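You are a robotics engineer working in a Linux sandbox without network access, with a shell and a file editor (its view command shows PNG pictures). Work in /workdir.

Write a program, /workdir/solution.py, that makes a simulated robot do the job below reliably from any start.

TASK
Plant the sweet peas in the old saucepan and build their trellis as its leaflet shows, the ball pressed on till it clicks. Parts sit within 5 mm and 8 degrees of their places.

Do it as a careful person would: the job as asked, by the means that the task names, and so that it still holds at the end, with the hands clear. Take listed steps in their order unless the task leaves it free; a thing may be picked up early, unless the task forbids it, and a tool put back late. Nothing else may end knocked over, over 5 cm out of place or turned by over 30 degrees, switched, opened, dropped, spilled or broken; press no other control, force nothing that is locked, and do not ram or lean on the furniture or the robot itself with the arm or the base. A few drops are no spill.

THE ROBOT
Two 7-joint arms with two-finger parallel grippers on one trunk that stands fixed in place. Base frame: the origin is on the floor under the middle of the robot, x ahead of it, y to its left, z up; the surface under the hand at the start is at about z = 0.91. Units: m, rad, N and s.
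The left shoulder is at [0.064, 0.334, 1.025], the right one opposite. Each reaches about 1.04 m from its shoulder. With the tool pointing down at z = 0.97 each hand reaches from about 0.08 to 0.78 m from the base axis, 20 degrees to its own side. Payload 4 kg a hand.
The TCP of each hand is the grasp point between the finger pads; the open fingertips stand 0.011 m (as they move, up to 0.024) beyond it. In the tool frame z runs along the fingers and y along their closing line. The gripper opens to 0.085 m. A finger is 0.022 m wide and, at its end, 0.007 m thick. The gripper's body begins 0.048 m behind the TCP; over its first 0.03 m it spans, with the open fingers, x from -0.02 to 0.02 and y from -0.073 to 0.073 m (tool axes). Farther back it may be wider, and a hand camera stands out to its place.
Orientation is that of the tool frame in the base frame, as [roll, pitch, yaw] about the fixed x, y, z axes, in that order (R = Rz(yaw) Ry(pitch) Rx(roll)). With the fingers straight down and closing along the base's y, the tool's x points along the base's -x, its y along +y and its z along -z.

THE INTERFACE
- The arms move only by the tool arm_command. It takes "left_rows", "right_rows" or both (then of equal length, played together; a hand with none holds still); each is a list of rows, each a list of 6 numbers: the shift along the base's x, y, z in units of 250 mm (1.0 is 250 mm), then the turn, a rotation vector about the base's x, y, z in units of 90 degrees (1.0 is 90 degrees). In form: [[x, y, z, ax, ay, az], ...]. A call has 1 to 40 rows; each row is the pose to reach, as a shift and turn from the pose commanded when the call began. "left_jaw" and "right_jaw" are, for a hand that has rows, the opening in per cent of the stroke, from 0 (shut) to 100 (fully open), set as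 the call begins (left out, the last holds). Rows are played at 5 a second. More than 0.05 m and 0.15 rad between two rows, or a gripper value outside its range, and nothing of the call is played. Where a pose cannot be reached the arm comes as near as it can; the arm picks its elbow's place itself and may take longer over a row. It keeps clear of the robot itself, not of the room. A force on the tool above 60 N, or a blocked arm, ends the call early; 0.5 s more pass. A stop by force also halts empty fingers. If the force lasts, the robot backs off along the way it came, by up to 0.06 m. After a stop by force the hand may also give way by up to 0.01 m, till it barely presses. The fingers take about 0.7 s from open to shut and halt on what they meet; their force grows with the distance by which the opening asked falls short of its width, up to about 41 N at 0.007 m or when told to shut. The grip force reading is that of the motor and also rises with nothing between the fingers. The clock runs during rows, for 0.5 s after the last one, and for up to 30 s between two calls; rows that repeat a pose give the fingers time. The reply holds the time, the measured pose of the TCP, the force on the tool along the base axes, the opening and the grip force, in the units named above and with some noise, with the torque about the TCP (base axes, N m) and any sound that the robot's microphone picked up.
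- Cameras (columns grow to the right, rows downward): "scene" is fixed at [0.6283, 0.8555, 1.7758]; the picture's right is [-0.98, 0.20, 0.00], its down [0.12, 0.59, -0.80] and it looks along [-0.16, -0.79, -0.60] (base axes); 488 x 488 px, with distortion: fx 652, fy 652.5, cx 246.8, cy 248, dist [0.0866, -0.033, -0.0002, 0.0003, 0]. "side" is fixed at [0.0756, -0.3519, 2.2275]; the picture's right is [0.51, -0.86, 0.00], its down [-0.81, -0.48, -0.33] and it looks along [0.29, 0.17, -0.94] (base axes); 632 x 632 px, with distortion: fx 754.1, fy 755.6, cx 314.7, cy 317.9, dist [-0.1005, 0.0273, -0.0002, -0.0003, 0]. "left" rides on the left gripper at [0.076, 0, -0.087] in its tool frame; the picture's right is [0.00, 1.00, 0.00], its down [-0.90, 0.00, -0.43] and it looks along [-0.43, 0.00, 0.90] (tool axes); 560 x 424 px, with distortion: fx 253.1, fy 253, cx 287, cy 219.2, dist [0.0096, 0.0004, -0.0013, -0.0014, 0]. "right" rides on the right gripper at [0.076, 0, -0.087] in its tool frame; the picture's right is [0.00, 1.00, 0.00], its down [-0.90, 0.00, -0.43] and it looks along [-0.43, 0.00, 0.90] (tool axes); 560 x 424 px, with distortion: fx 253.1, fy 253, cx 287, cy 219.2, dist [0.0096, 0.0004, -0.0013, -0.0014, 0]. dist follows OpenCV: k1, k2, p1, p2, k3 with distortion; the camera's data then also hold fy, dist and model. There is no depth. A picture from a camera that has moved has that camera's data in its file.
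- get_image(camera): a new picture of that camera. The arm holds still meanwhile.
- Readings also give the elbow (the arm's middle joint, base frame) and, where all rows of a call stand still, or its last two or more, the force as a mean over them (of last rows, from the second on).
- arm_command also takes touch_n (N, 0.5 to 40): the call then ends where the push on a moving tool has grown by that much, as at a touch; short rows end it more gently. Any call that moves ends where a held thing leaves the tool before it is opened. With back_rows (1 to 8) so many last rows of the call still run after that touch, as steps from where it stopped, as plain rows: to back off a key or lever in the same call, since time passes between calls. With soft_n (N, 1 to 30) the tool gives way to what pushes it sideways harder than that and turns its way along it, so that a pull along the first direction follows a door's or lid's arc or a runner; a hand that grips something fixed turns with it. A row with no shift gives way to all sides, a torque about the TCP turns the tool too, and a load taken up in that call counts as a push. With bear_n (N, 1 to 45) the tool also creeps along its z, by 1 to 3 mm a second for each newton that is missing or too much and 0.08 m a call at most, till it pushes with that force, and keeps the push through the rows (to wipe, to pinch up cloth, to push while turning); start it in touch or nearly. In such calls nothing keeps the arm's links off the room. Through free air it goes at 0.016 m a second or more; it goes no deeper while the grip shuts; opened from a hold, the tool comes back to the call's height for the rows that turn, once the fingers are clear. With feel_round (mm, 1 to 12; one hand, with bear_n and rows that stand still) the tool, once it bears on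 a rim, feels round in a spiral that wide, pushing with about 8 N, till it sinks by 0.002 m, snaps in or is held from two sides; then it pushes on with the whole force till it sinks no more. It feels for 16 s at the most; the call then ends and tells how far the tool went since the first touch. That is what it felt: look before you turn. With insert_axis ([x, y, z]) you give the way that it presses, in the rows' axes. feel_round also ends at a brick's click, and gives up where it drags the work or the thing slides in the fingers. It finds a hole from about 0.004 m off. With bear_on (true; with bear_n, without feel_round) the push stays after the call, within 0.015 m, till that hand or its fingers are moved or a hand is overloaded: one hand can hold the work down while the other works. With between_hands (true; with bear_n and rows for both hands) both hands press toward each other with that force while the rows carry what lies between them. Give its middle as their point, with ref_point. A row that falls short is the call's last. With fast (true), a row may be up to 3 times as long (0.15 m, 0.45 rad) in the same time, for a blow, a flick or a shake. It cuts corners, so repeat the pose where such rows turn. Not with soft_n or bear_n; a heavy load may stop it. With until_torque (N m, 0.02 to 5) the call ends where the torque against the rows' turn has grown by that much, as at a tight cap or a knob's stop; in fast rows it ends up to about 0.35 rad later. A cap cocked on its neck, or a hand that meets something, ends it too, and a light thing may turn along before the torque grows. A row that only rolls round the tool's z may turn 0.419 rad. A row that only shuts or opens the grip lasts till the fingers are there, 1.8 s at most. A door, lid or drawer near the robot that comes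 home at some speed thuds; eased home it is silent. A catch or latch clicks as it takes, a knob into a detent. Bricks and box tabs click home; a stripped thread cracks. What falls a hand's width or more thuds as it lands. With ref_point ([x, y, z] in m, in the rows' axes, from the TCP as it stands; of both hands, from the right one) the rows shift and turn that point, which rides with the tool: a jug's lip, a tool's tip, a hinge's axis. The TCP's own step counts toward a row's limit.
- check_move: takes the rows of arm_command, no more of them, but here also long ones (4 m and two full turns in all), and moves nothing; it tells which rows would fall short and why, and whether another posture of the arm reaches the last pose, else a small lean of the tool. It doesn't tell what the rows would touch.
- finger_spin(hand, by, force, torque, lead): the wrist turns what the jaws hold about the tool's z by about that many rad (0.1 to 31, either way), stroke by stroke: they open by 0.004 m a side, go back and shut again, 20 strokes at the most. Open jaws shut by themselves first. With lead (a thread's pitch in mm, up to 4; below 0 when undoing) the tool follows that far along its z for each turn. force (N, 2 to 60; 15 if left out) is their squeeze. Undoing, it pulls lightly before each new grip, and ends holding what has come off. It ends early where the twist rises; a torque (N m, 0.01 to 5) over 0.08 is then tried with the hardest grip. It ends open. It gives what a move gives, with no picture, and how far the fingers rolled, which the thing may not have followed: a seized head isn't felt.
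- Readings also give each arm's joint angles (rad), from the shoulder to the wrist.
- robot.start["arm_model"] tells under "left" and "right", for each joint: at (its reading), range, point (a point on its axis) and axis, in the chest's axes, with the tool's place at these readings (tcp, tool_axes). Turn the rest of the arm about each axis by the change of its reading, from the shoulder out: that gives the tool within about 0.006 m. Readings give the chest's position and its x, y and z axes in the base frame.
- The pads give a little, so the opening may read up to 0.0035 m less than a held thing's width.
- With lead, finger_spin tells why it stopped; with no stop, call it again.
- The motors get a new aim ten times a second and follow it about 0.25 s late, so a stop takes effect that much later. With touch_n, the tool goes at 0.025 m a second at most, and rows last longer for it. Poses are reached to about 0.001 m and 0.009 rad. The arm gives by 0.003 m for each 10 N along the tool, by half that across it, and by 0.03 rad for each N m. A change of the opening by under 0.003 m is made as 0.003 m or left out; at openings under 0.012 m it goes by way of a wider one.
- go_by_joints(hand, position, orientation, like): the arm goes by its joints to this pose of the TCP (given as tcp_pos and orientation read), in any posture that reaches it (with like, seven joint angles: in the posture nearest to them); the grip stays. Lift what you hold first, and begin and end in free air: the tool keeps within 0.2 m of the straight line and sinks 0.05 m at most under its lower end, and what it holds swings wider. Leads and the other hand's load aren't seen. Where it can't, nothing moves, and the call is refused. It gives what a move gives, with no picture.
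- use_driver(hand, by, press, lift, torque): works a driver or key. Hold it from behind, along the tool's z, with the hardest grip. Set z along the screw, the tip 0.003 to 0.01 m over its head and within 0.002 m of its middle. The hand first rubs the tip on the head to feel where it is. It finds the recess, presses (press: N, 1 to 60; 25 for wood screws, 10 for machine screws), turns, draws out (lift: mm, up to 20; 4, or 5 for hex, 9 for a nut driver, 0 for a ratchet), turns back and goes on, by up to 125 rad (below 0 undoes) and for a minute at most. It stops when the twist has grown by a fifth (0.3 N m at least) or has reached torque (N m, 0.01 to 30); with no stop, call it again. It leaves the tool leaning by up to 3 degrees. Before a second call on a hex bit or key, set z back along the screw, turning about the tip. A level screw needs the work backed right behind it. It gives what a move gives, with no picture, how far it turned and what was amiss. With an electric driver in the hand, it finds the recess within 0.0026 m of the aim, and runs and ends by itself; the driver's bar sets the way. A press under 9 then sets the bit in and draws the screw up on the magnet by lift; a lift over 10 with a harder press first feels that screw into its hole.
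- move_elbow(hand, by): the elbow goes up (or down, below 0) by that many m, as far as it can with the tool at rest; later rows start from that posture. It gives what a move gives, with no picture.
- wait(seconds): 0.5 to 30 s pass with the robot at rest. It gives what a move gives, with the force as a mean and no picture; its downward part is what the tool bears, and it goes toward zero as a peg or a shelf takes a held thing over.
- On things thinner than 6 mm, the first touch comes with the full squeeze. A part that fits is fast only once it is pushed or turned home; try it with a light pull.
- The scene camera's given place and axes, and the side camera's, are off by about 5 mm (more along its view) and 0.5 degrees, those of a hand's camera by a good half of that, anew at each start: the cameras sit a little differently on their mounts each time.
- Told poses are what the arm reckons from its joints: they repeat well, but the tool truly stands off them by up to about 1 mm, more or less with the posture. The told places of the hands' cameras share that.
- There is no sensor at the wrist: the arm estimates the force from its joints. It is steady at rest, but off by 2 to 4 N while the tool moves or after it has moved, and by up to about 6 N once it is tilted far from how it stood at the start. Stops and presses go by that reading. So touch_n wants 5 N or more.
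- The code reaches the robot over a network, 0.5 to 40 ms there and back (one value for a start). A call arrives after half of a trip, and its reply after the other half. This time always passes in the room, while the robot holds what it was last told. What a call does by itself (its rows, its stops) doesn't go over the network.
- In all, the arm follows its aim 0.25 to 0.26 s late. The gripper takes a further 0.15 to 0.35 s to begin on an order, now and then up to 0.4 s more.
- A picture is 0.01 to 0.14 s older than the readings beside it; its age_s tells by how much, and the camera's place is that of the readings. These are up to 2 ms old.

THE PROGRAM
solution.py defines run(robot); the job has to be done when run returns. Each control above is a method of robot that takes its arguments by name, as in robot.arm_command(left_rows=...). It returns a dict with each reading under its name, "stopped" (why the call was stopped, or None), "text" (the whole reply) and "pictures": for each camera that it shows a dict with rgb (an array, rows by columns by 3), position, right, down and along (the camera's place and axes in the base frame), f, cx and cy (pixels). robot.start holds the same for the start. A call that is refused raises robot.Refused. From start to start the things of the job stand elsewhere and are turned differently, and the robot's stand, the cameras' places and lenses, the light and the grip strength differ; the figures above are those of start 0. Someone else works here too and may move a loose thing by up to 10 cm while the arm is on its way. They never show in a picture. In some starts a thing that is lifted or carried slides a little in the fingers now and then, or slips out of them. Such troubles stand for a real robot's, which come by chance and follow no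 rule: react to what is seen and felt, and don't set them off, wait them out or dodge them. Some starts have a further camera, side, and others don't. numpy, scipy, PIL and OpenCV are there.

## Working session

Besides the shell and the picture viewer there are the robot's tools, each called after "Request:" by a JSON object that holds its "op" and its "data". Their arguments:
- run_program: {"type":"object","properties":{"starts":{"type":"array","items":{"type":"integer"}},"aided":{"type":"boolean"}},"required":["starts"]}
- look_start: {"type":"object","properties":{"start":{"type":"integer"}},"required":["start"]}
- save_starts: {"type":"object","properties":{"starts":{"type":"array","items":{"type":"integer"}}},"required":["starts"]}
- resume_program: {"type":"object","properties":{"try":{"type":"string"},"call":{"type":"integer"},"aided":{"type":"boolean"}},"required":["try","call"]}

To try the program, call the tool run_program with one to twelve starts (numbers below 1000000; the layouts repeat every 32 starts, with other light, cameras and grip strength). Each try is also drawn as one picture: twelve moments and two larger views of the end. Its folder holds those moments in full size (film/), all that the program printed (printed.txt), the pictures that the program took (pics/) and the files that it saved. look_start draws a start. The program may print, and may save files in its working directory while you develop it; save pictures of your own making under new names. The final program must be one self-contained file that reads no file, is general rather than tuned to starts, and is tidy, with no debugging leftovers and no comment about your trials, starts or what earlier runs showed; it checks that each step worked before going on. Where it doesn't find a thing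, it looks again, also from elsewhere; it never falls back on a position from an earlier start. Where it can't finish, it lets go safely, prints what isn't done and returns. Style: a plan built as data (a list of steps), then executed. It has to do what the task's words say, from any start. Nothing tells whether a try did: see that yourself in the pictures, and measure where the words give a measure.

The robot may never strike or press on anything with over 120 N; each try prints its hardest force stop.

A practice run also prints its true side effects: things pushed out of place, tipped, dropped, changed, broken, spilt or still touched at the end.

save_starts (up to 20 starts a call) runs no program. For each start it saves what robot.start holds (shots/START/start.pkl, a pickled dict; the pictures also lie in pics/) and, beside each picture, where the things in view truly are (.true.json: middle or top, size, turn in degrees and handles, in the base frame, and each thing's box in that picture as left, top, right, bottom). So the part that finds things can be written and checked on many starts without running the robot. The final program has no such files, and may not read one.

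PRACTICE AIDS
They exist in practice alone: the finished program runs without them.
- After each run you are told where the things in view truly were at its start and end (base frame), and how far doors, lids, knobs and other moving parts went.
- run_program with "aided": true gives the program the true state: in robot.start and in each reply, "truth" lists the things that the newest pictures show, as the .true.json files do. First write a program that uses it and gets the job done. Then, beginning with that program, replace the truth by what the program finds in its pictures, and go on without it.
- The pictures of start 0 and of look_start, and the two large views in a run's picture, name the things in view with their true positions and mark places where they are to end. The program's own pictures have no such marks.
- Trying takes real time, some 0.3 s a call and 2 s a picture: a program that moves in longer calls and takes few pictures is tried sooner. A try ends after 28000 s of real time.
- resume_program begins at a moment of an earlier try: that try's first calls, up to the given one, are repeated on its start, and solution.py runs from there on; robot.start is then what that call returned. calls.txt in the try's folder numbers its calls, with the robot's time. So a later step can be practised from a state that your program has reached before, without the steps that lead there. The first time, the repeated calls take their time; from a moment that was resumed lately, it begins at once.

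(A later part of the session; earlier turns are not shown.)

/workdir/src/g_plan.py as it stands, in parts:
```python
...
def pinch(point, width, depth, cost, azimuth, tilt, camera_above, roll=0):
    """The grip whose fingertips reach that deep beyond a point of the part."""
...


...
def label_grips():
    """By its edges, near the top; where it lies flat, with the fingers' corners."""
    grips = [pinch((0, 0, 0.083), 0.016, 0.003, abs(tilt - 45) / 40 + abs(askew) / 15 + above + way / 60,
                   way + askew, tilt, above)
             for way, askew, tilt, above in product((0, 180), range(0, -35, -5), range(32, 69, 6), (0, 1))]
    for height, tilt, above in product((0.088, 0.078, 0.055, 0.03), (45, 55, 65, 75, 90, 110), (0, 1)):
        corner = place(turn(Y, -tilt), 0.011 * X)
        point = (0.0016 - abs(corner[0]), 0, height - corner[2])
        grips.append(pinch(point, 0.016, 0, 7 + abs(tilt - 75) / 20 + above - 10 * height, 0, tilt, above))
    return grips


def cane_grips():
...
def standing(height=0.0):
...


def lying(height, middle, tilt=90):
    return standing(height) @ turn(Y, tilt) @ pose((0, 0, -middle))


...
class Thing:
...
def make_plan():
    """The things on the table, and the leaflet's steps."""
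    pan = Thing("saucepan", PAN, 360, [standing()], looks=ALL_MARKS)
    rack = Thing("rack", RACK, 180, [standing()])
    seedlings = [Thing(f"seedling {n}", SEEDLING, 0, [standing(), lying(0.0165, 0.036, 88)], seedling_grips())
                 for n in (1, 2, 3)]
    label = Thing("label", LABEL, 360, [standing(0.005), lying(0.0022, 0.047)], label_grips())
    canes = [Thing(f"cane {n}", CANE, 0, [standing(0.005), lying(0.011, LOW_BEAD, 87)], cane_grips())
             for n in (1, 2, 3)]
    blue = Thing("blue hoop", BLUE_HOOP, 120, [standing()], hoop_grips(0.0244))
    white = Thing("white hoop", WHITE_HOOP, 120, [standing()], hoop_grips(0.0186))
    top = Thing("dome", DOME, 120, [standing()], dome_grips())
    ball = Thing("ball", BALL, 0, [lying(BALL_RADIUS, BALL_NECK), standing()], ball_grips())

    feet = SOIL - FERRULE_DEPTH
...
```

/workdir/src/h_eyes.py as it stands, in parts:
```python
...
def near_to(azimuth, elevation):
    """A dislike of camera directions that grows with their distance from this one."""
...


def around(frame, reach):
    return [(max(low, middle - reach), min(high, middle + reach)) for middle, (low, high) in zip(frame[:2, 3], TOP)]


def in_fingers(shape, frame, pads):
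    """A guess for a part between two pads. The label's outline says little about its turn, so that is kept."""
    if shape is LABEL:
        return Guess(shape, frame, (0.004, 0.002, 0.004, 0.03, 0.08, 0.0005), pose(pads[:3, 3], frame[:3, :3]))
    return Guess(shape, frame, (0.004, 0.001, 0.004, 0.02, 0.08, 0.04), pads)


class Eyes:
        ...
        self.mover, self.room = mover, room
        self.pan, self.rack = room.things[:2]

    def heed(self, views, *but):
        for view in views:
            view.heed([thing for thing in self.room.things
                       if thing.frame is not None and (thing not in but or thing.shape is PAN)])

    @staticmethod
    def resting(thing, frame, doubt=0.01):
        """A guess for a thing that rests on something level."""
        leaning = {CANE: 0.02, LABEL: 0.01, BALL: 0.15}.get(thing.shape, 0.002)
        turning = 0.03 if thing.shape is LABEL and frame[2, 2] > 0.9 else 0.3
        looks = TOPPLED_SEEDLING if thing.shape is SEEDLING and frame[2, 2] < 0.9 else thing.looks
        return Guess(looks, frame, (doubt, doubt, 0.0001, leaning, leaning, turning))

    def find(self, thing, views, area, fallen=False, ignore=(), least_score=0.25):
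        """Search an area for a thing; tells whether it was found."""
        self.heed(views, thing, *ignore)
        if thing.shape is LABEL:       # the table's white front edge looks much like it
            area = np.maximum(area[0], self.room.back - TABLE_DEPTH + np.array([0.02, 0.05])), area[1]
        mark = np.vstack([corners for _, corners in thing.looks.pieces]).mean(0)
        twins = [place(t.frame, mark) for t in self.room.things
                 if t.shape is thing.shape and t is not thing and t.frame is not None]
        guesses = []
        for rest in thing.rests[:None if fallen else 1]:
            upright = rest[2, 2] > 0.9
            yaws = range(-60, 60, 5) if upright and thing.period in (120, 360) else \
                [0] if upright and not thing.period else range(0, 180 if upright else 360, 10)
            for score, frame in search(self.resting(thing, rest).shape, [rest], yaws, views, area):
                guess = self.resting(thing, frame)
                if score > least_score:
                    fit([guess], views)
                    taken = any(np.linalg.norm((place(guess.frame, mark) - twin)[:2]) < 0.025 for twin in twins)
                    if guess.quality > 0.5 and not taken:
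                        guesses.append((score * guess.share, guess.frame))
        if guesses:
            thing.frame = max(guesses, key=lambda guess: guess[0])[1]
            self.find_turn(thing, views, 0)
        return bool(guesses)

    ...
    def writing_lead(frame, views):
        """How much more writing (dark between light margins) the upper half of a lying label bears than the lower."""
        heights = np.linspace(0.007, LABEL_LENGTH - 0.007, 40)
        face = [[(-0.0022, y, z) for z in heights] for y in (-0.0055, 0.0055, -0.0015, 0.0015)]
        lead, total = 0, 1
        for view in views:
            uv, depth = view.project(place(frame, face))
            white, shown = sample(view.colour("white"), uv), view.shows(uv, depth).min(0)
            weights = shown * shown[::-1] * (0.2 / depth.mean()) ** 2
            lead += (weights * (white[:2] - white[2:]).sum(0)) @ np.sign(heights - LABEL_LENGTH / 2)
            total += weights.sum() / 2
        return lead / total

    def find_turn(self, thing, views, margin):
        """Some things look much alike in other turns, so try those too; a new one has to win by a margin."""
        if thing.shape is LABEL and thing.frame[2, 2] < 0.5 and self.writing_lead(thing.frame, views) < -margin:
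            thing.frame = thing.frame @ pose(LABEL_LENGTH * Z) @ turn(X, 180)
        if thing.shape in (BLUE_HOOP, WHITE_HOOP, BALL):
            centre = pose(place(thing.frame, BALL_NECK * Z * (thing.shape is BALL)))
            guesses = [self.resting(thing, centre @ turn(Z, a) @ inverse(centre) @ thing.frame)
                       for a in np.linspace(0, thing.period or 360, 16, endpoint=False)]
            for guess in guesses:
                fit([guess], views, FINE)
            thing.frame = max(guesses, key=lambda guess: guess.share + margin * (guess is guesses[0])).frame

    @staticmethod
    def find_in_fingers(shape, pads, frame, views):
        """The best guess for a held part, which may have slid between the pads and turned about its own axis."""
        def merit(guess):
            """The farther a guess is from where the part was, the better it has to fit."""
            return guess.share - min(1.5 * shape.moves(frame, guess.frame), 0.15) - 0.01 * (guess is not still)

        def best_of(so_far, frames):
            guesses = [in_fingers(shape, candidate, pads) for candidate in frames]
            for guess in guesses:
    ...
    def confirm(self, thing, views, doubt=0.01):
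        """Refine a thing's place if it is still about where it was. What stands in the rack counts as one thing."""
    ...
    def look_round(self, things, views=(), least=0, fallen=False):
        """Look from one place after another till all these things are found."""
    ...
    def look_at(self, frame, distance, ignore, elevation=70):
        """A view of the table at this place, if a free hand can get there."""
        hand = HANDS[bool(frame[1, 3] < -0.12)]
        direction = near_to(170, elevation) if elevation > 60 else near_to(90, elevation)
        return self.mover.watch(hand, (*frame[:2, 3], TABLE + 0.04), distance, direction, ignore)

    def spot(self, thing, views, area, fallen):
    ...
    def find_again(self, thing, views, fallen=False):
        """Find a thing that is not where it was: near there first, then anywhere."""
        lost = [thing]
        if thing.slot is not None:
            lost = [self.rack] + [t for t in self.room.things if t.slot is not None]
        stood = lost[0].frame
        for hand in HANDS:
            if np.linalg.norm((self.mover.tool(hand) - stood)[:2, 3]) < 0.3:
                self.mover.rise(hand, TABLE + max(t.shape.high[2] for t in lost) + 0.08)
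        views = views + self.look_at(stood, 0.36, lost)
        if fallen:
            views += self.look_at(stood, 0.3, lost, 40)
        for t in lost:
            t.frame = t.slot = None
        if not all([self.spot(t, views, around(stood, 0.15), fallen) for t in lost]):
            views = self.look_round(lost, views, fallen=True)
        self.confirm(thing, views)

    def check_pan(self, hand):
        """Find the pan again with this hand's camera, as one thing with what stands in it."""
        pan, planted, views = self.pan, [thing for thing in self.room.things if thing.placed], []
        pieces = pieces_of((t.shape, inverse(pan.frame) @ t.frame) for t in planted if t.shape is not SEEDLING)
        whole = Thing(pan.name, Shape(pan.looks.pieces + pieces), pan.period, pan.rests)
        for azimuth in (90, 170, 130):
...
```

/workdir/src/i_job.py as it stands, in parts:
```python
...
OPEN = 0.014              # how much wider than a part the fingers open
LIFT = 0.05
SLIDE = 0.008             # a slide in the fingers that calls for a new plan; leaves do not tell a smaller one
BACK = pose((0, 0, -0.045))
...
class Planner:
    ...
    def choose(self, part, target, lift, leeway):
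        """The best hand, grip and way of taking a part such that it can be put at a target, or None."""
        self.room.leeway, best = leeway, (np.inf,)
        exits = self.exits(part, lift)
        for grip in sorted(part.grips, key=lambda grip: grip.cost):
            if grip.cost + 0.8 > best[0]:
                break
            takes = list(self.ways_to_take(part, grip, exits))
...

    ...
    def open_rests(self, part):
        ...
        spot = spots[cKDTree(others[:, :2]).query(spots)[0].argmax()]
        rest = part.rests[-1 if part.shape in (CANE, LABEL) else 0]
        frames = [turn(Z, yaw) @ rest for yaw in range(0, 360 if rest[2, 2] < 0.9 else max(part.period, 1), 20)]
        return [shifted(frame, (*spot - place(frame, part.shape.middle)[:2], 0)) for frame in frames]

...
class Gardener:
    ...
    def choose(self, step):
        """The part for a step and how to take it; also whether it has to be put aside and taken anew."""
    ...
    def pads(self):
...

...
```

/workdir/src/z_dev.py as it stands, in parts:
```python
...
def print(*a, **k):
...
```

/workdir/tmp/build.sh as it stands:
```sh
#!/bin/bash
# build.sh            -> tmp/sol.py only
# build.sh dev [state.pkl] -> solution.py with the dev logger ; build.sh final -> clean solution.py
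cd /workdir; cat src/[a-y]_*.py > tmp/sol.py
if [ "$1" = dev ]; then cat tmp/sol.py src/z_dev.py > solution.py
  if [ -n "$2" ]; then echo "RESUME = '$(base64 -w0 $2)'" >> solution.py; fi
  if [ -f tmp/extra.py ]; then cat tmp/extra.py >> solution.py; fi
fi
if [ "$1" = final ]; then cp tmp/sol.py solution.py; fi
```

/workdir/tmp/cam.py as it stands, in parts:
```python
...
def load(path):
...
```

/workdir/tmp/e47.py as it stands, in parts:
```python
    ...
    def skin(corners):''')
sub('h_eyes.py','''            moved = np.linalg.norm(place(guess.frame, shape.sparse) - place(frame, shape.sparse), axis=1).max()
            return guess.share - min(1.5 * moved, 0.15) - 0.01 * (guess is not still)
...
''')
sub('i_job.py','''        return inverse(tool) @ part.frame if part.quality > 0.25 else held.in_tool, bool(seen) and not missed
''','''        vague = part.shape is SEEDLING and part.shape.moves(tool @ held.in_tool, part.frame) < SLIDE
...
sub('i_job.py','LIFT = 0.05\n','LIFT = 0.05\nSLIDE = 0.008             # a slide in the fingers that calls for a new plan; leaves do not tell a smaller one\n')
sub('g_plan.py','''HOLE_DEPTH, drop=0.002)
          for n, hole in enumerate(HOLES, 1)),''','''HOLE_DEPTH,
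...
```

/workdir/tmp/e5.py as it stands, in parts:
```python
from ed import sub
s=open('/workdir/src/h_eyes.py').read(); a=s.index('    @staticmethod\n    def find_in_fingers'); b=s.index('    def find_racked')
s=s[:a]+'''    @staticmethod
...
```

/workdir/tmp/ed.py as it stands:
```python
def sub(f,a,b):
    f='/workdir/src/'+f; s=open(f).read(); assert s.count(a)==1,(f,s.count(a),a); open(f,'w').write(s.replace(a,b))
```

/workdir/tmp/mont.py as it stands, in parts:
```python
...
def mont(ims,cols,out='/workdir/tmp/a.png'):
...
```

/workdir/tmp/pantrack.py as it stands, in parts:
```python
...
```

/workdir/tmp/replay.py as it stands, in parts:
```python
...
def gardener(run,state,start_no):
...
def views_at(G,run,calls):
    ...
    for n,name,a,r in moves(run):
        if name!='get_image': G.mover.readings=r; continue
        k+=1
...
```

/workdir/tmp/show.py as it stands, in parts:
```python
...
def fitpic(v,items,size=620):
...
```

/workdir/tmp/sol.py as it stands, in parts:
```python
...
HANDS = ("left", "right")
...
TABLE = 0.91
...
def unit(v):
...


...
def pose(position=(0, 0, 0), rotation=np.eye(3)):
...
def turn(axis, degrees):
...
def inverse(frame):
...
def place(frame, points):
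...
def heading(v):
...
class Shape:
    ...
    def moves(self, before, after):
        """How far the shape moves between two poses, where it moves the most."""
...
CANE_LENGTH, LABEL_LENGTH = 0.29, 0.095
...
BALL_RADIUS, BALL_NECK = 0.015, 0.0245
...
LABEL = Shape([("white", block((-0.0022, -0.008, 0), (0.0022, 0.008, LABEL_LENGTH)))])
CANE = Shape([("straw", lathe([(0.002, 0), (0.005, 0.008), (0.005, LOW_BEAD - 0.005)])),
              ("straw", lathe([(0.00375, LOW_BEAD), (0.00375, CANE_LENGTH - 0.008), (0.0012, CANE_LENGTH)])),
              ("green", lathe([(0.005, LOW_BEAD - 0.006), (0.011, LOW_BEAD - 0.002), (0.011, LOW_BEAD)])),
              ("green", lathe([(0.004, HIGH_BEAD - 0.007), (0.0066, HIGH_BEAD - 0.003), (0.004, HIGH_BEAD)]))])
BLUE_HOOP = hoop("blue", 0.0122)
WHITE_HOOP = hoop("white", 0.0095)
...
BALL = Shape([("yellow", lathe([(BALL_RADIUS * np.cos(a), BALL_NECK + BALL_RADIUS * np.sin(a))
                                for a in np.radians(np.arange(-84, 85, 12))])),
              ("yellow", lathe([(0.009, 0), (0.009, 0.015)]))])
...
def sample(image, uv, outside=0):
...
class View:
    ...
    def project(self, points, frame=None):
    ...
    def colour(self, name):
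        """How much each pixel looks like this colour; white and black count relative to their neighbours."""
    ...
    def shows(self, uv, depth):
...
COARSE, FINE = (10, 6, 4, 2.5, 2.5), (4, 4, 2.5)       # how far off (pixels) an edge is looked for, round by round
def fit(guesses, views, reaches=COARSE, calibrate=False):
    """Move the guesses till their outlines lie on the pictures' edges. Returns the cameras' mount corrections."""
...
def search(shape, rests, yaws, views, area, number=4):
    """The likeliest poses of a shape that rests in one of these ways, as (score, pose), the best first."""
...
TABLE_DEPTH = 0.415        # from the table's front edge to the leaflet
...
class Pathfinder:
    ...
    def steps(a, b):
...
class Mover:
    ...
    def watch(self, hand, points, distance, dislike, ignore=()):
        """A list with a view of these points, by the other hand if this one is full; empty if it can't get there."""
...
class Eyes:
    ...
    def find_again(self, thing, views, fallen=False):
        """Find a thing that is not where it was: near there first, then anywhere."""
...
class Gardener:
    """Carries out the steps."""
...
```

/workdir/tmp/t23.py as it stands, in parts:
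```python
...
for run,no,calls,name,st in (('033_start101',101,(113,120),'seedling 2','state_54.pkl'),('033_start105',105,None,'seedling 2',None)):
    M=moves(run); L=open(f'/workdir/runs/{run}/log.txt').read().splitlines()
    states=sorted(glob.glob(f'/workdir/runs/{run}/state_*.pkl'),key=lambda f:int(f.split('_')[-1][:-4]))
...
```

View /workdir/tmp/a.png

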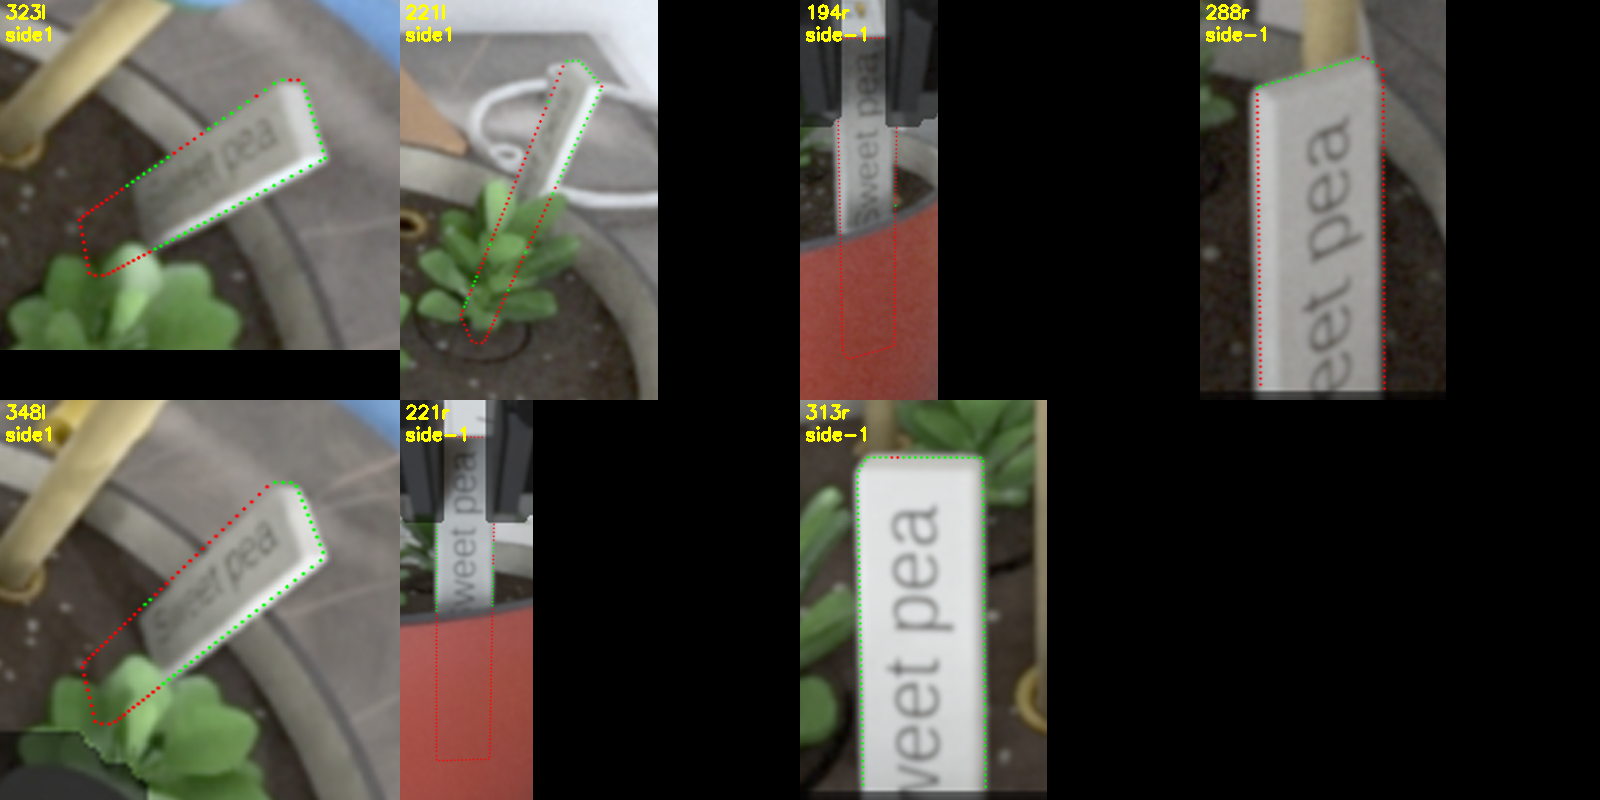

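```bash
cd /workdir/tmp; cp -r ../src /tmp/src_before_edge; cat > e50.py <<'EOF'
from ed import sub
sub('g_plan.py','''    """By its edges, near the top; where it lies flat, with the fingers' corners."""''','''    """By its edges, near the top; where it lies flat, with the fingers' corners; on an edge, by its faces."""''')
sub('g_plan.py','''        grips.append(pinch(point, 0.016, 0, 7 + abs(tilt - 75) / 20 + above - 10 * height, 0, tilt, above))
    return grips
''','''        grips.append(pinch(point, 0.016, 0, 7 + abs(tilt - 75) / 20 + above - 10 * height, 0, tilt, above))
    return grips + [pinch((0, 0, 0.088), 0.0044, 0, 9 + abs(tilt - 60) / 20 + above, 90, tilt, above)
                    for tilt, above in product((45, 60, 75, 90), (0, 1))]
''')
sub('g_plan.py','''def lying(height, middle, tilt=90):
    return standing(height) @ turn(Y, tilt) @ pose((0, 0, -middle))''','''def lying(height, middle, tilt=90, roll=0):
    return standing(height) @ turn(Y, tilt) @ turn(Z, roll) @ pose((0, 0, -middle))''')
sub('g_plan.py','''    label = Thing("label", LABEL, 360, [standing(0.005), lying(0.0022, 0.047)], label_grips())''','''    label = Thing("label", LABEL, 360, [standing(0.005), lying(0.008, 0.047, roll=90), lying(0.0022, 0.047)],
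                  label_grips())''')
sub('h_eyes.py','''        if thing.shape is LABEL:       # the table's white front edge looks much like it
            area = np.maximum(area[0], self.room.back - TABLE_DEPTH + np.array([0.02, 0.05])), area[1]
''','''        if thing.shape is LABEL:       # the white borders of the table look much like it
            xs = self.room.back - np.array([[TABLE_DEPTH - 0.02, TABLE_DEPTH - 0.05], [0.05, 0.02]])
            area = np.clip(area[0], *xs), np.maximum(area[1], self.room.wall + np.array([0.02, 0.05]))
''')
sub('h_eyes.py','''        face = [[(-0.0022, y, z) for z in heights] for y in (-0.0055, 0.0055, -0.0015, 0.0015)]
        lead, total = 0, 1
        for view in views:
            uv, depth = view.project(place(frame, face))
            white, shown = sample(view.colour("white"), uv), view.shows(uv, depth).min(0)
            weights = shown * shown[::-1] * (0.2 / depth.mean()) ** 2
''','''        lead, total = 0, 1
        for view in views:
            facing = unit(place(inverse(frame), view.frame[:3, 3]))[0]
            face = [[(0.0022 * np.sign(facing), y, z) for z in heights] for y in (-0.0055, 0.0055, -0.0015, 0.0015)]
            uv, depth = view.project(place(frame, face))
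            white, shown = sample(view.colour("white"), uv), view.shows(uv, depth).min(0)
            weights = shown * shown[::-1] * (0.2 * facing / depth.mean()) ** 2
''')
sub('h_eyes.py','''        if thing.shape is LABEL and thing.frame[2, 2] < 0.5 and self.writing_lead(thing.frame, views) < -margin:
            thing.frame = thing.frame @ pose(LABEL_LENGTH * Z) @ turn(X, 180)
''','''        if thing.shape is LABEL and thing.frame[2, 2] < 0.5:
            thing.period = 180         # once it has fallen, there is no telling its front from its back
            if self.writing_lead(thing.frame, views) < -margin:
                thing.frame = thing.frame @ pose(LABEL_LENGTH * Z) @ turn(X, 180)
''')
EOF
python3 e50.py; bash build.sh; cat > le.py <<'EOF'
from replay import *
import mont
run='048_start352'
print([(n,a['camera']) for n,name,a,r in moves(run) if name=='get_image' and 170<n<260])
G=gardener(run,f'/workdir/runs/{run}/state_197.pkl',352); lab=[t for t in G.room.things if t.shape is LABEL][0]
ims=[]
for calls in (range(184,198),range(226,247)):
    V=views_at(G,run,calls); lab.frame=None
    G.eyes.heed(V,lab); area=around(pose((0.3,-0.14,0)),0.15)
    for rest in lab.rests:
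        for sc,fr in search(LABEL,[rest],range(0,360,10),V,area,2):
            g=G.eyes.resting(lab,fr); fit([g],V); print(len(V),round(sc,2),np.round(place(g.frame,LABEL.middle),3),round(heading(g.frame[:3,2])),round(g.quality,2),round(g.share,2))
    print(G.eyes.find(lab,V,area,True))
    if lab.frame is not None:
        print(np.round(lab.frame,3),G.eyes.writing_lead(lab.frame,V)); ims+=[fitpic(v,[(LABEL,lab.frame)],400) for v in V]
mont.mont(ims,4)
EOF
python3 le.py
```

```text
[(172, 'left'), (173, 'right'), (178, 'left'), (183, 'right'), (184, 'right'), (190, 'right'), (197, 'right'), (206, 'left'), (221, 'right'), (227, 'right'), (230, 'right'), (236, 'right'), (241, 'left'), (244, 'right'), (247, 'right'), (254, 'right'), (258, 'right')]
3 0.43 [ 0.262 -0.046  0.962] 30 0.11 0.06
3 0.41 [ 0.262 -0.241  0.962] -30 0.09 0.04
3 0.48 [ 0.302 -0.139  0.918] 0 0.83 0.56
3 0.42 [ 0.257 -0.156  0.918] -88 0.81 0.49
3 0.54 [ 0.251 -0.163  0.912] 90 0.86 0.48
3 0.47 [ 0.291 -0.142  0.912] 0 0.59 0.42
True
[[-0.004 -0.002  1.     0.254]
 [ 1.    -0.001  0.004 -0.139]
 [ 0.001  1.     0.002  0.918]
 [ 0.     0.     0.     1.   ]] 0.017453300070398067
5 0.22 [ 0.248 -0.029  0.963] -120 0.46 0.14
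5 0.18 [ 0.339 -0.281  0.962] 29 0.54 0.22
5 0.56 [ 0.287 -0.143  0.918] -179 0.96 0.89
5 0.42 [ 0.35  -0.29   0.918] -32 0.42 0.26
5 0.53 [ 0.291 -0.149  0.912] -179 0.48 0.41
5 0.49 [ 0.249 -0.099  0.912] 90 0.83 0.57
True
[[ 0.01   0.003  1.     0.24 ]
 [-1.     0.001  0.01  -0.144]
 [-0.001 -1.     0.003  0.918]
 [ 0.     0.     0.     1.   ]] 0.07749783176720065
```

View /workdir/tmp/a.png

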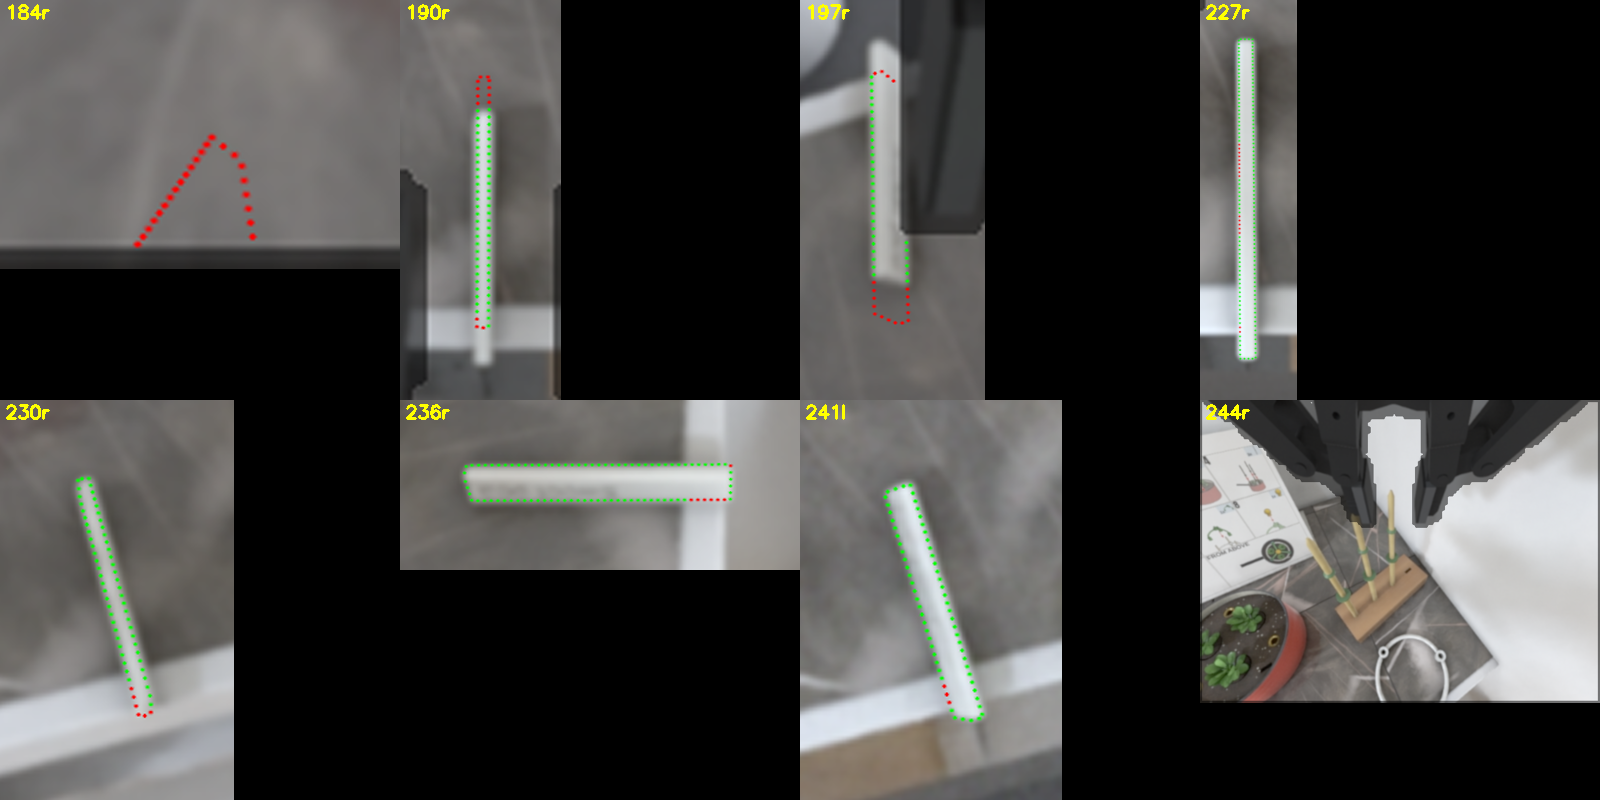

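```bash
cd /workdir/tmp; cat > e51.py <<'EOF'
from ed import sub
import re
s=open('/workdir/src/h_eyes.py').read()
a=s.index('    def find_turn('); b=s.index('    @staticmethod\n    def find_in_fingers')
new='''    def find_turn(self, thing, views, margin):
        """Some things look much alike in other turns, so try those too; a new one has to win by a margin."""
        def take_best(frames, reaches):
            guesses = [self.resting(thing, frame) for frame in [thing.frame] + frames]
            for guess in guesses:
                fit([guess], views, reaches)
            thing.frame = max(guesses, key=lambda guess: guess.share + margin * (guess is guesses[0])).frame

        if thing.shape in (BLUE_HOOP, WHITE_HOOP, BALL):
            centre = pose(place(thing.frame, BALL_NECK * Z * (thing.shape is BALL)))
            take_best([centre @ turn(Z, a) @ inverse(centre) @ thing.frame
                       for a in np.linspace(0, thing.period or 360, 16, endpoint=False)[1:]], FINE)
        if thing.shape is LABEL and thing.frame[2, 2] < 0.5:
            thing.period = 180         # once it has fallen, there is no telling its front from its back
            centre = pose((*place(thing.frame, LABEL.middle)[:2], 0)) @ turn(Z, heading(thing.frame[:3, 2]))
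            take_best([centre @ pose(slide * X) @ rest
                       for rest, slide in product(thing.rests[1:], np.linspace(-0.02, 0.02, 5))], COARSE)
            if self.writing_lead(thing.frame, views) < -margin:
                thing.frame = thing.frame @ pose(LABEL_LENGTH * Z) @ turn(X, 180)

'''
open('/workdir/src/h_eyes.py','w').write(s[:a]+new+s[b:])
EOF
python3 e51.py; bash build.sh; python3 le.py | grep -v "^[35] "; grep -ln "FORCED DROP label" /workdir/runs/*/log.txt
```

```text
[(172, 'left'), (173, 'right'), (178, 'left'), (183, 'right'), (184, 'right'), (190, 'right'), (197, 'right'), (206, 'left'), (221, 'right'), (227, 'right'), (230, 'right'), (236, 'right'), (241, 'left'), (244, 'right'), (247, 'right'), (254, 'right'), (258, 'right')]
True
[[-0.005 -0.001  1.     0.24 ]
 [ 1.    -0.001  0.005 -0.139]
 [ 0.001  1.     0.001  0.918]
 [ 0.     0.     0.     1.   ]] 0.0319535016161679
True
[[ 0.01   0.003  1.     0.24 ]
 [-1.     0.001  0.01  -0.144]
 [-0.001 -1.     0.003  0.918]
 [ 0.     0.     0.     1.   ]] 0.07765593300212693
/workdir/runs/033_start110/log.txt
/workdir/runs/033_start96/log.txt
/workdir/runs/033_start98/log.txt
/workdir/runs/037_start227/log.txt
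/workdir/runs/037_start229/log.txt
/workdir/runs/037_start235/log.txt
/workdir/runs/040_start226/log.txt
/workdir/runs/040_start227/log.txt
/workdir/runs/040_start229/log.txt
/workdir/runs/040_start231/log.txt
/workdir/runs/040_start233/log.txt
/workdir/runs/040_start237/log.txt
/workdir/runs/041_start229/log.txt
/workdir/runs/041_start231/log.txt
```

```bash
cd /workdir/tmp; cat > le2.py <<'EOF'
from replay import *
import re,sys
run=sys.argv[1]; L=open(f'/workdir/runs/{run}/log.txt').read()
i=L.index('FORCED DROP label'); n0=int(re.findall(r'#(\d+)',L[i:])[0]); m=re.search(r'== label done at call (\d+)',L[i:]); n1=int(m.group(1))
G=gardener(run,f'/workdir/runs/{run}/state_{n1}.pkl',int(run.split('start')[1])); lab=[t for t in G.room.things if t.shape is LABEL][0]
old=lab.frame; V=views_at(G,run,range(n0,n1+1))[-3:]; lab.frame=None
ok=G.eyes.find(lab,V,around(old,0.15),True)
tr=re.findall(r'False label: (.*)',L[i:])
print(run,len(V),ok,ok and (np.round(place(lab.frame,LABEL.middle)-place(old,LABEL.middle),4),round(float(lab.frame[:3,2]@old[:3,2]),2),round(G.eyes.writing_lead(lab.frame,V),3)),tr[:1])
EOF
grep -l "FORCED DROP label" /workdir/runs/*/log.txt | cut -d/ -f4 | xargs -P4 -I{} sh -c 'python3 le2.py {} 2>&1 | tail -1'
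```

```text
AssertionError: (59, 'right', '/workdir/runs/033_start96/pics/214_left.png')
033_start110 2 True (array([-0.0717,  0.079 , -0.0446]), 0.0, np.float64(0.002)) ['err[-0.8 0.5 0.1] true z[0.915, 1.01] tilt 0 yaw -93.0 (mine -93.1)']
033_start98 2 True (array([ 0.0373, -0.0263, -0.0445]), 0.0, np.float64(0.0)) ['err[-36.2 26.6 5.0] true z[0.91, 0.926] tilt 90 yaw 110.0 (mine -124.0)']
037_start227 3 True (array([-0.0092, -0.0055, -0.    ]), 1.0, np.float64(0.235)) ['err[8.3 5.8 -0.0] true z[0.91, 0.915] tilt 90 yaw 121.0 (mine 77.6)']
037_start229 3 True (array([ 0., -0.,  0.]), 1.0, np.float64(0.254)) ['err[0.1 -0.1 -0.1] true z[0.91, 0.915] tilt 90 yaw -170.0 (mine -188.6)']
037_start235 3 True (array([-0.    , -0.    , -0.0003]), 1.0, np.float64(0.236)) ['err[-1.5 -0.2 0.2] true z[0.91, 0.915] tilt 90 yaw -131.0 (mine -41.3)']
040_start226 3 True (array([ 0.    , -0.    , -0.0001]), 1.0, np.float64(0.25)) ['err[-0.1 0.4 0.0] true z[0.91, 0.915] tilt 90 yaw 38.0 (mine -152.0)']
040_start227 3 True (array([-0., -0., -0.]), 1.0, np.float64(0.239)) ['err[-1.3 0.2 0.0] true z[0.91, 0.915] tilt 90 yaw 123.0 (mine -195.5)']
040_start229 3 True (array([ 0., -0.,  0.]), 1.0, np.float64(0.24)) ['err[-0.3 0.2 -0.0] true z[0.91, 0.915] tilt 90 yaw 48.0 (mine 43.6)']
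040_start231 3 True (array([ 0., -0.,  0.]), 1.0, np.float64(0.269)) ['err[-0.5 0.3 -0.0] true z[0.91, 0.915] tilt 90 yaw 42.0 (mine -102.4)']
040_start233 3 True (array([ 0., -0., -0.]), 1.0, np.float64(0.271)) ['err[-0.4 0.1 0.0] true z[0.91, 0.915] tilt 90 yaw 7.0 (mine -197.7)']
040_start237 3 True (array([-0.    , -0.    , -0.0001]), 1.0, np.float64(0.221)) ['err[0.3 0.1 0.0] true z[0.91, 0.915] tilt 90 yaw 119.0 (mine -255.0)']
041_start229 3 True (array([-0.    ,  0.    ,  0.0001]), 1.0, np.float64(0.27)) ['err[-0.1 0.2 -0.2] true z[0.91, 0.915] tilt 90 yaw -170.0 (mine -9.9)']
041_start231 3 True (array([ 0., -0., -0.]), 1.0, np.float64(0.265)) ['err[-1.2 0.9 -0.0] true z[0.91, 0.915] tilt 90 yaw -13.0 (mine 46.5)']
```

```bash
cd /workdir/tmp; cat > e52.py <<'EOF'
from ed import sub
sub('h_eyes.py','''    """A guess for a part between two pads. The label's outline says little about its turn, so that is kept."""
    if shape is LABEL:
''','''    """A guess for a part between two pads. A label held by its edges shows little of its turn, so that is kept."""
    if shape is LABEL and abs(pads[:3, 1] @ frame[:3, 0]) < 0.9:
''')
sub('h_eyes.py','''            views = self.look_round(lost, views, fallen=True)
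        self.confirm(thing, views)
''','''            views = self.look_round(lost, views, fallen=True)
        if thing.shape is LABEL and abs(thing.frame[2, 1]) > 0.9:      # on an edge, it shows its writing to the sides
            sides = [near_to(heading(way * thing.frame[:3, 0]), 30) for way in (1, -1)]
            views += self.mover.watch(nearer_hand(thing.frame), place(thing.frame, LABEL.middle), 0.22,
                                      lambda a, e: min(side(a, e) for side in sides), [thing])
            self.find_turn(thing, views, 0)
        self.confirm(thing, views)
''')
sub('h_eyes.py','''        hand = HANDS[bool(frame[1, 3] < -0.12)]
        direction = near_to(170, elevation) if elevation > 60 else near_to(90, elevation)
        return self.mover.watch(hand, (*frame[:2, 3], TABLE + 0.04), distance, direction, ignore)
''','''        direction = near_to(170, elevation) if elevation > 60 else near_to(90, elevation)
        return self.mover.watch(nearer_hand(frame), (*frame[:2, 3], TABLE + 0.04), distance, direction, ignore)
''')
sub('h_eyes.py','''def around(frame, reach):''','''def nearer_hand(frame):
    return HANDS[bool(frame[1, 3] < -0.12)]


def around(frame, reach):''')
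sub('i_job.py','''        rest = part.rests[-1 if part.shape in (CANE, LABEL) else 0]
        frames = [turn(Z, yaw) @ rest for yaw in range(0, 360 if rest[2, 2] < 0.9 else max(part.period, 1), 20)]
''','''        frames = [turn(Z, yaw) @ rest for rest in (part.rests[1:] if part.shape in (CANE, LABEL) else part.rests[:1])
                  for yaw in range(0, 360 if rest[2, 2] < 0.9 else max(part.period, 1), 20)]
''')
sub('i_job.py','''        for grip in sorted(part.grips, key=lambda grip: grip.cost):
            if grip.cost + 0.8 > best[0]:
''','''        gentle = [grip for grip in part.grips if grip.width > THIN or part.slot is None]
        for grip in sorted(gentle, key=lambda grip: grip.cost):
            if grip.cost + 0.8 > best[0]:
''')
sub('i_job.py','''LIFT = 0.05
''','''THIN = 0.006              # on less than this the fingers shut with their full force, which would shift the rack
LIFT = 0.05
''')
EOF
python3 e52.py; rm -f extra.py; bash build.sh; cat > le3.py <<'EOF'
from replay import *
import time
run='048_start352'
G=gardener(run,f'/workdir/runs/{run}/state_197.pkl',352); lab=[t for t in G.room.things if t.shape is LABEL][0]
views_at(G,run,[]); lab.period=180; step=G.steps[3]
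for xy,yaw in [((0.287,-0.143),0),((0.287,-0.143),180),((0.33,-0.12),90),((0.33,-0.12),-90),((0.33,-0.12),45),((0.33,-0.12),-135),((0.33,-0.12),135),((0.33,-0.12),-45),((0.56,-0.42),0),((0.56,-0.42),180)]:
    lab.frame=pose((*xy,0))@turn(Z,yaw)@lab.rests[1]; t=time.time(); G.eyes.find_again=lambda *a,**k:None
    try:
        part,aside,hand,grip,tools,route=G.choose(step); print(xy,yaw,hand,'aside',aside,G.room.leeway,grip.width,round(grip.cost,1),round(time.time()-t,1))
    except Trouble as e: print(xy,yaw,e,round(time.time()-t,1))
EOF
python3 le3.py
```

```text
(0.287, -0.143) 0 right aside True 0 0.0044 10.5 3.0
(0.287, -0.143) 180 left aside False 0 0.0044 9.8 0.8
(0.33, -0.12) 90 left aside False 0 0.0044 9.0 1.0
(0.33, -0.12) -90 left aside False 0 0.0044 9.8 0.8
(0.33, -0.12) 45 right aside True 0.004 0.0044 10.5 4.6
(0.33, -0.12) -135 left aside False 0 0.0044 9.8 0.8
(0.33, -0.12) 135 left aside False 0 0.0044 9.0 0.8
(0.33, -0.12) -45 no grip fits the label 3.8
(0.56, -0.42) 0 right aside True 0 0.0044 9.8 4.4
(0.56, -0.42) 180 no grip fits the label 5.5
```

```bash
cd /workdir/tmp; cat > e53.py <<'EOF'
from ed import sub
sub('g_plan.py','''        grips.append(pinch(point, 0.016, 0, 7 + abs(tilt - 75) / 20 + above - 10 * height, 0, tilt, above))
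    return grips + [pinch((0, 0, 0.088), 0.0044, 0, 9 + abs(tilt - 60) / 20 + above, 90, tilt, above)
                    for tilt, above in product((45, 60, 75, 90), (0, 1))]
''','''        cost = 7 + abs(tilt - 75) / 20 + above - 10 * height
        grips += [pinch(point, 0.016, 0, cost, 0, tilt, above),
                  pinch((0, 0, height), 0.0044, 0, cost + 2, 90, tilt, above)]
    return grips
''')
EOF
python3 e53.py; bash build.sh; python3 le3.py; cd ..; python3 - <<'EOF'
import pickle
st=pickle.load(open('/workdir/runs/048_start352/state_197.pkl','rb')); print(st['held'], st['n'])
EOF
sed -n 168,175p runs/048_start352/calls.txt | cut -c1-150
```

```text
(0.287, -0.143) 0 right aside True 0 0.0044 8.4 4.3
(0.287, -0.143) 180 left aside False 0 0.0044 8.1 1.2
(0.33, -0.12) 90 left aside False 0 0.0044 8.1 1.1
(0.33, -0.12) -90 left aside False 0 0.0044 8.1 1.5
(0.33, -0.12) 45 right aside True 0 0.0044 8.7 4.6
(0.33, -0.12) -135 left aside False 0 0.0044 8.1 1.2
(0.33, -0.12) 135 left aside False 0 0.0044 8.1 1.0
(0.33, -0.12) -45 right aside True 0 0.0044 8.7 4.7
(0.56, -0.42) 0 right aside True 0 0.0044 8.2 10.8
(0.56, -0.42) 180 right aside True 0 0.0044 9.2 5.5
None 197
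168 243.3 s go_by_joints
169 244.0 s arm_command
170 245.2 s arm_command
171 245.9 s arm_command
172 245.9 s get_image
173 245.9 s get_image
174 248.1 s go_by_joints
175 250.7 s go_by_joints
```

```bash
cd /workdir; cat > tmp/extra.py <<'EOF'

_work = Gardener.work
def work(s):
    s.steps = s.steps[:1]
    s.eyes.find_again(s.steps[0].parts[0], [], fallen=True)
    _work(s)
Gardener.work = work
EOF
bash tmp/build.sh dev runs/048_start352/state_197.pkl; mv tmp/extra.py tmp/extra_edge.py
```

```text
(no output)
```

Request:
{"op": "resume_program", "data": {"try": "048_start352", "call": 197, "aided": true}}

```text
start 352: the program ran to its end; ended at 467 s after 85 calls; force stops 0; side effects: none; picture: runs/049_start352/film.png
truly, at the start (base frame, m): old red saucepan middle [0.496, -0.034, 0.962], turned -85.0 degrees; white trellis hoop middle [0.315, -0.342, 0.918], turned 177.0 degrees; sweet pea seedling middle [0.304, -0.021, 0.951], turned -93.0 degrees; blue trellis hoop middle [0.561, 0.131, 0.918], turned -73.0 degrees; sweet pea seedling middle [0.334, -0.111, 0.951], turned -55.0 degrees; beaded cane middle [0.477, -0.391, 1.06], turned -77.0 degrees; sweet pea label middle [0.487, -0.44, 0.962], turned -77.0 degrees; sweet pea seedling middle [0.33, -0.203, 0.951], turned -175.0 degrees; beaded cane middle [0.466, -0.342, 1.06], turned -77.0 degrees; beaded cane middle [0.455, -0.293, 1.06], turned -77.0 degrees; green trellis dome middle [0.34, 0.119, 0.948], turned -83.0 degrees; yellow ball finial middle [0.265, -0.224, 0.925], turned -154.0 degrees; cane rack middle [0.471, -0.366, 0.93], turned -77.0 degrees
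truly, at the end (base frame, m): old red saucepan middle [0.496, -0.034, 0.962], turned -85.0 degrees; white trellis hoop middle [0.315, -0.342, 0.918], turned 177.0 degrees; sweet pea seedling middle [0.461, -0.102, 0.991], turned -118.0 degrees; blue trellis hoop middle [0.561, 0.131, 0.918], turned -73.0 degrees; sweet pea seedling middle [0.519, -0.064, 0.991], turned -62.0 degrees; beaded cane middle [0.477, -0.391, 1.06], turned -78.0 degrees; sweet pea label middle [0.441, -0.141, 0.998], turned -85.0 degrees; sweet pea seedling middle [0.525, -0.131, 0.991], turned -173.0 degrees; beaded cane middle [0.466, -0.342, 1.06], turned -77.0 degrees; beaded cane middle [0.455, -0.293, 1.06], turned -77.0 degrees; green trellis dome middle [0.34, 0.119, 0.948], turned -83.0 degrees; yellow ball finial middle [0.265, -0.224, 0.925], turned -154.0 degrees; cane rack middle [0.471, -0.366, 0.93], turned -77.0 degrees; trellis leaflet middle [0.766, -0.06, 1.043], turned -90.0 degrees
All steps are done.
```

```bash
cd /workdir; grep -v "best_of" runs/049_start352/log.txt | cut -c1-190 | head -60; python3 tmp/show.py 049_start352 '*measure' ; ls runs/049_start352/fit*measure*
```

```text
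  #198 t294 r go_  p[ 0.3694 -0.0547  1.147 ] F[-0.5  1.   1.4] w0.0227 g0   SLOW 290.1 cpu 1.1
  fit 205_take_best_0: LABEL [-0.0 -0.0 -0.0|0.1 -0.0 0.0] 65/79,66/90
  fit 205_take_best_1: LABEL [-2.7 -0.0 -0.0|0.1 -0.1 0.0] 49/75,52/90
  fit 205_take_best_2: LABEL [-1.8 -0.0 -0.0|0.1 -0.0 -0.0] 59/77,62/90
  fit 205_take_best_3: LABEL [0.5 -0.0 -0.0|0.1 -0.0 -0.0] 65/79,66/90
  fit 205_take_best_4: LABEL [-4.2 -0.1 -0.0|0.2 -0.1 -0.1] 79/82,83/90
  fit 205_take_best_5: LABEL [5.7 -0.1 -0.0|0.2 -0.1 -0.1] 79/82,83/90
  fit 205_take_best_6: LABEL [1.4 1.1 0.0|-0.0 0.3 -0.4] 24/79,24/92
  fit 205_take_best_7: LABEL [0.2 1.2 0.0|-0.0 0.3 -0.4] 28/82,29/92
  fit 205_take_best_8: LABEL [0.2 1.3 0.0|-0.0 0.3 -0.3] 32/84,32/92
  fit 205_take_best_9: LABEL [-4.3 1.2 0.0|-0.0 0.3 -0.4] 44/88,45/92
  fit 205_take_best_10: LABEL [5.6 1.3 0.0|-0.0 0.3 -0.5] 44/88,45/92
  fit 208_take_best_11: LABEL [-0.2 0.1 -0.0|0.1 0.0 -0.0] 79/82,83/90,122/134
  fit 208_take_best_12: LABEL [-1.8 0.1 -0.0|0.0 0.1 -0.1] 63/88,54/90,79/134
  fit 208_take_best_13: LABEL [4.5 0.1 -0.0|0.0 0.0 -0.0] 71/83,68/90,100/134
  fit 208_take_best_14: LABEL [-0.7 0.2 -0.0|0.1 0.0 -0.1] 79/82,83/90,122/134
  fit 208_take_best_15: LABEL [-10.7 0.1 -0.0|0.1 0.0 -0.1] 79/82,83/90,122/134
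  fit 208_take_best_16: LABEL [-4.9 0.0 -0.0|0.1 0.0 -0.0] 64/78,66/90,94/133
  fit 208_take_best_17: LABEL [-2.2 -6.2 0.0|-0.3 -0.2 0.4] 29/94,24/91,77/127
  fit 208_take_best_18: LABEL [1.7 -5.1 0.0|-0.2 -0.1 0.1] 34/90,66/91,97/128
  fit 208_take_best_19: LABEL [-0.5 -6.0 0.0|-0.4 -0.3 0.3] 43/88,42/91,105/127
  fit 208_take_best_20: LABEL [-10.4 -6.0 0.0|-0.4 -0.3 0.3] 43/88,42/91,105/127
  fit 208_take_best_21: LABEL [2.5 -5.8 0.0|-0.3 -0.2 0.2] 29/82,30/91,85/127
  fit 208_confirm_22: LABEL [-0.0 0.0 -0.0|0.0 0.0 -0.0] 79/82,83/90,122/134
  fit 208_take_best_23: LABEL [0.1 0.0 -0.0|0.0 -0.0 0.0] 79/82,83/90,122/134
  fit 208_take_best_24: LABEL [-1.6 -0.1 -0.0|0.0 0.1 -0.0] 63/88,55/90,79/134
  fit 208_take_best_25: LABEL [4.8 -0.0 -0.0|0.0 -0.0 0.0] 71/83,68/90,100/134
  fit 208_take_best_26: LABEL [-0.4 0.1 -0.0|0.1 0.0 -0.0] 79/82,83/90,122/134
  fit 208_take_best_27: LABEL [-10.5 -0.0 -0.0|0.1 0.0 0.0] 79/82,83/90,122/134
  fit 208_take_best_28: LABEL [-4.9 -0.1 -0.0|0.1 0.0 0.0] 64/78,66/90,94/133
  fit 208_take_best_29: LABEL [-2.1 -6.4 0.0|-0.3 -0.2 0.5] 29/94,24/91,77/127
  fit 208_take_best_30: LABEL [1.9 -5.3 0.0|-0.2 -0.1 0.2] 34/90,66/91,97/128
  fit 208_take_best_31: LABEL [-0.3 -6.1 0.0|-0.4 -0.2 0.4] 43/88,41/91,105/127
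  fit 208_take_best_32: LABEL [-10.1 -6.2 0.0|-0.4 -0.3 0.4] 43/88,42/91,105/127
  fit 208_take_best_33: LABEL [2.7 -6.0 0.0|-0.3 -0.2 0.3] 29/82,30/91,86/127
choose label right aside True leeway 0 w 0.0044 tilt 75 az 90 above 0 at [ 0.2394 -0.139   0.9179]
  #209 t320 r arm jaw=22 p[ 0.2868 -0.0842  1.0412] F[-0.1  1.8  1.3] w0.0179 g0  
  fit 215_confirm_34: LABEL [0.3 -0.3 -0.0|0.0 0.2 -0.1] 148/152
  fit 215_take_best_35: LABEL [0.1 -0.1 -0.0|0.0 0.2 -0.0] 148/152
  fit 215_take_best_36: LABEL [0.1 -0.1 0.0|0.0 -0.0 -0.0] 121/159
  fit 215_take_best_37: LABEL [0.3 -0.1 0.0|0.0 -0.0 -0.0] 132/156
  fit 215_take_best_38: LABEL [-0.4 -0.1 -0.0|0.0 0.2 -0.0] 148/152
  fit 215_take_best_39: LABEL [0.0 -0.1 0.0|0.0 -0.0 0.0] 126/149
  fit 215_take_best_40: LABEL [0.0 -0.1 0.0|0.0 -0.0 0.0] 110/146
  fit 215_take_best_41: LABEL [1.8 5.2 0.0|-0.0 -0.0 -0.0] 60/157
  fit 215_take_best_42: LABEL [4.7 -5.0 -0.0|0.0 0.0 -0.0] 49/143
  fit 215_take_best_43: LABEL [-1.5 6.2 -0.0|0.0 0.0 -7.1] 26/142
  fit 215_take_best_44: LABEL [-5.0 -5.1 -0.0|-0.0 0.0 0.1] 69/133
  fit 215_take_best_45: LABEL [0.0 -5.1 -0.0|0.0 0.0 0.0] 55/118
  #217 t333 r arm touch=8 p[ 0.3013 -0.1396  0.9409] F[0.9 1.3 1.1] w0.0179 g0  
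  #218 t334 r arm jaw=0 p[ 0.3013 -0.1396  0.9409] F[0.9 1.3 1. ] w0.0048 g37  
  #226 t379 r arm touch=6 p[ 0.3372 -0.0403  0.9408] F[ 0.9 -0.1  1.4] w0.0048 g36 stopped in row 6 (right hand): TOUCH 
  #228 t381 r arm jaw=14 p[ 0.3364 -0.0405  0.9421] F[ 0.4  0.1 -0.5] w0.0120 g0  
  #229 t384 r arm touch=8 p[ 0.335  -0.0521  0.9862] F[ 2.1  1.6 -0.3] w0.0120 g0  
  fit 237_take_best_46: LABEL [-0.0 -0.1 -0.0|0.2 -0.0 0.0] 128/151,78/78,60/60
  fit 237_take_best_47: LABEL [1.8 10.3 -0.0|0.1 -0.0 -0.0] 108/148,66/79,53/59
  fit 237_take_best_48: LABEL [1.6 9.3 -0.0|0.2 -0.0 -0.0] 128/151,78/78,60/60
  fit 237_take_best_49: LABEL [-0.1 -0.5 -0.0|0.2 -0.0 -0.0] 128/151,78/78,60/60
  fit 237_take_best_50: LABEL [-1.8 -10.4 -0.0|0.2 -0.0 -0.0] 128/151,78/78,60/60
  fit 237_take_best_51: LABEL [-0.3 -1.8 0.0|0.1 -0.0 0.0] 118/158,57/76,45/63
runs/049_start352/fit_268_measure_99.pkl
runs/049_start352/fit_271_measure_108.pkl
runs/049_start352/fit_276_measure_109.pklTraceback (most recent call last):
  File "/workdir/tmp/show.py", line 28, in <module>
    d=load_fit(f); ims+=[fitpic(v,list(zip(d['shapes'],d['after'])),460) for v in d['views']]
  File "/workdir/tmp/show.py", line 15, in load_fit
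    v=View(cam.load(pic_file(run,n,h)[0]),h,np.eye(4),np.array([[0,0,-5,0.01,0]])); v.frame=frame; v.free=np.unpackbits(free).reshape(v.free.shape).astype(np.float32); v.number=n; V.append(v)
                    ~~~~~~~~^^^^^^^^^
  File "/workdir/tmp/show.py", line 9, in pic_file
    assert h in l[n-1],(n,h,l[n-1])
           ^^^^^^^^^^^
AssertionError: (11, 'right', '/workdir/runs/049_start352/pics/306_left.png')
```

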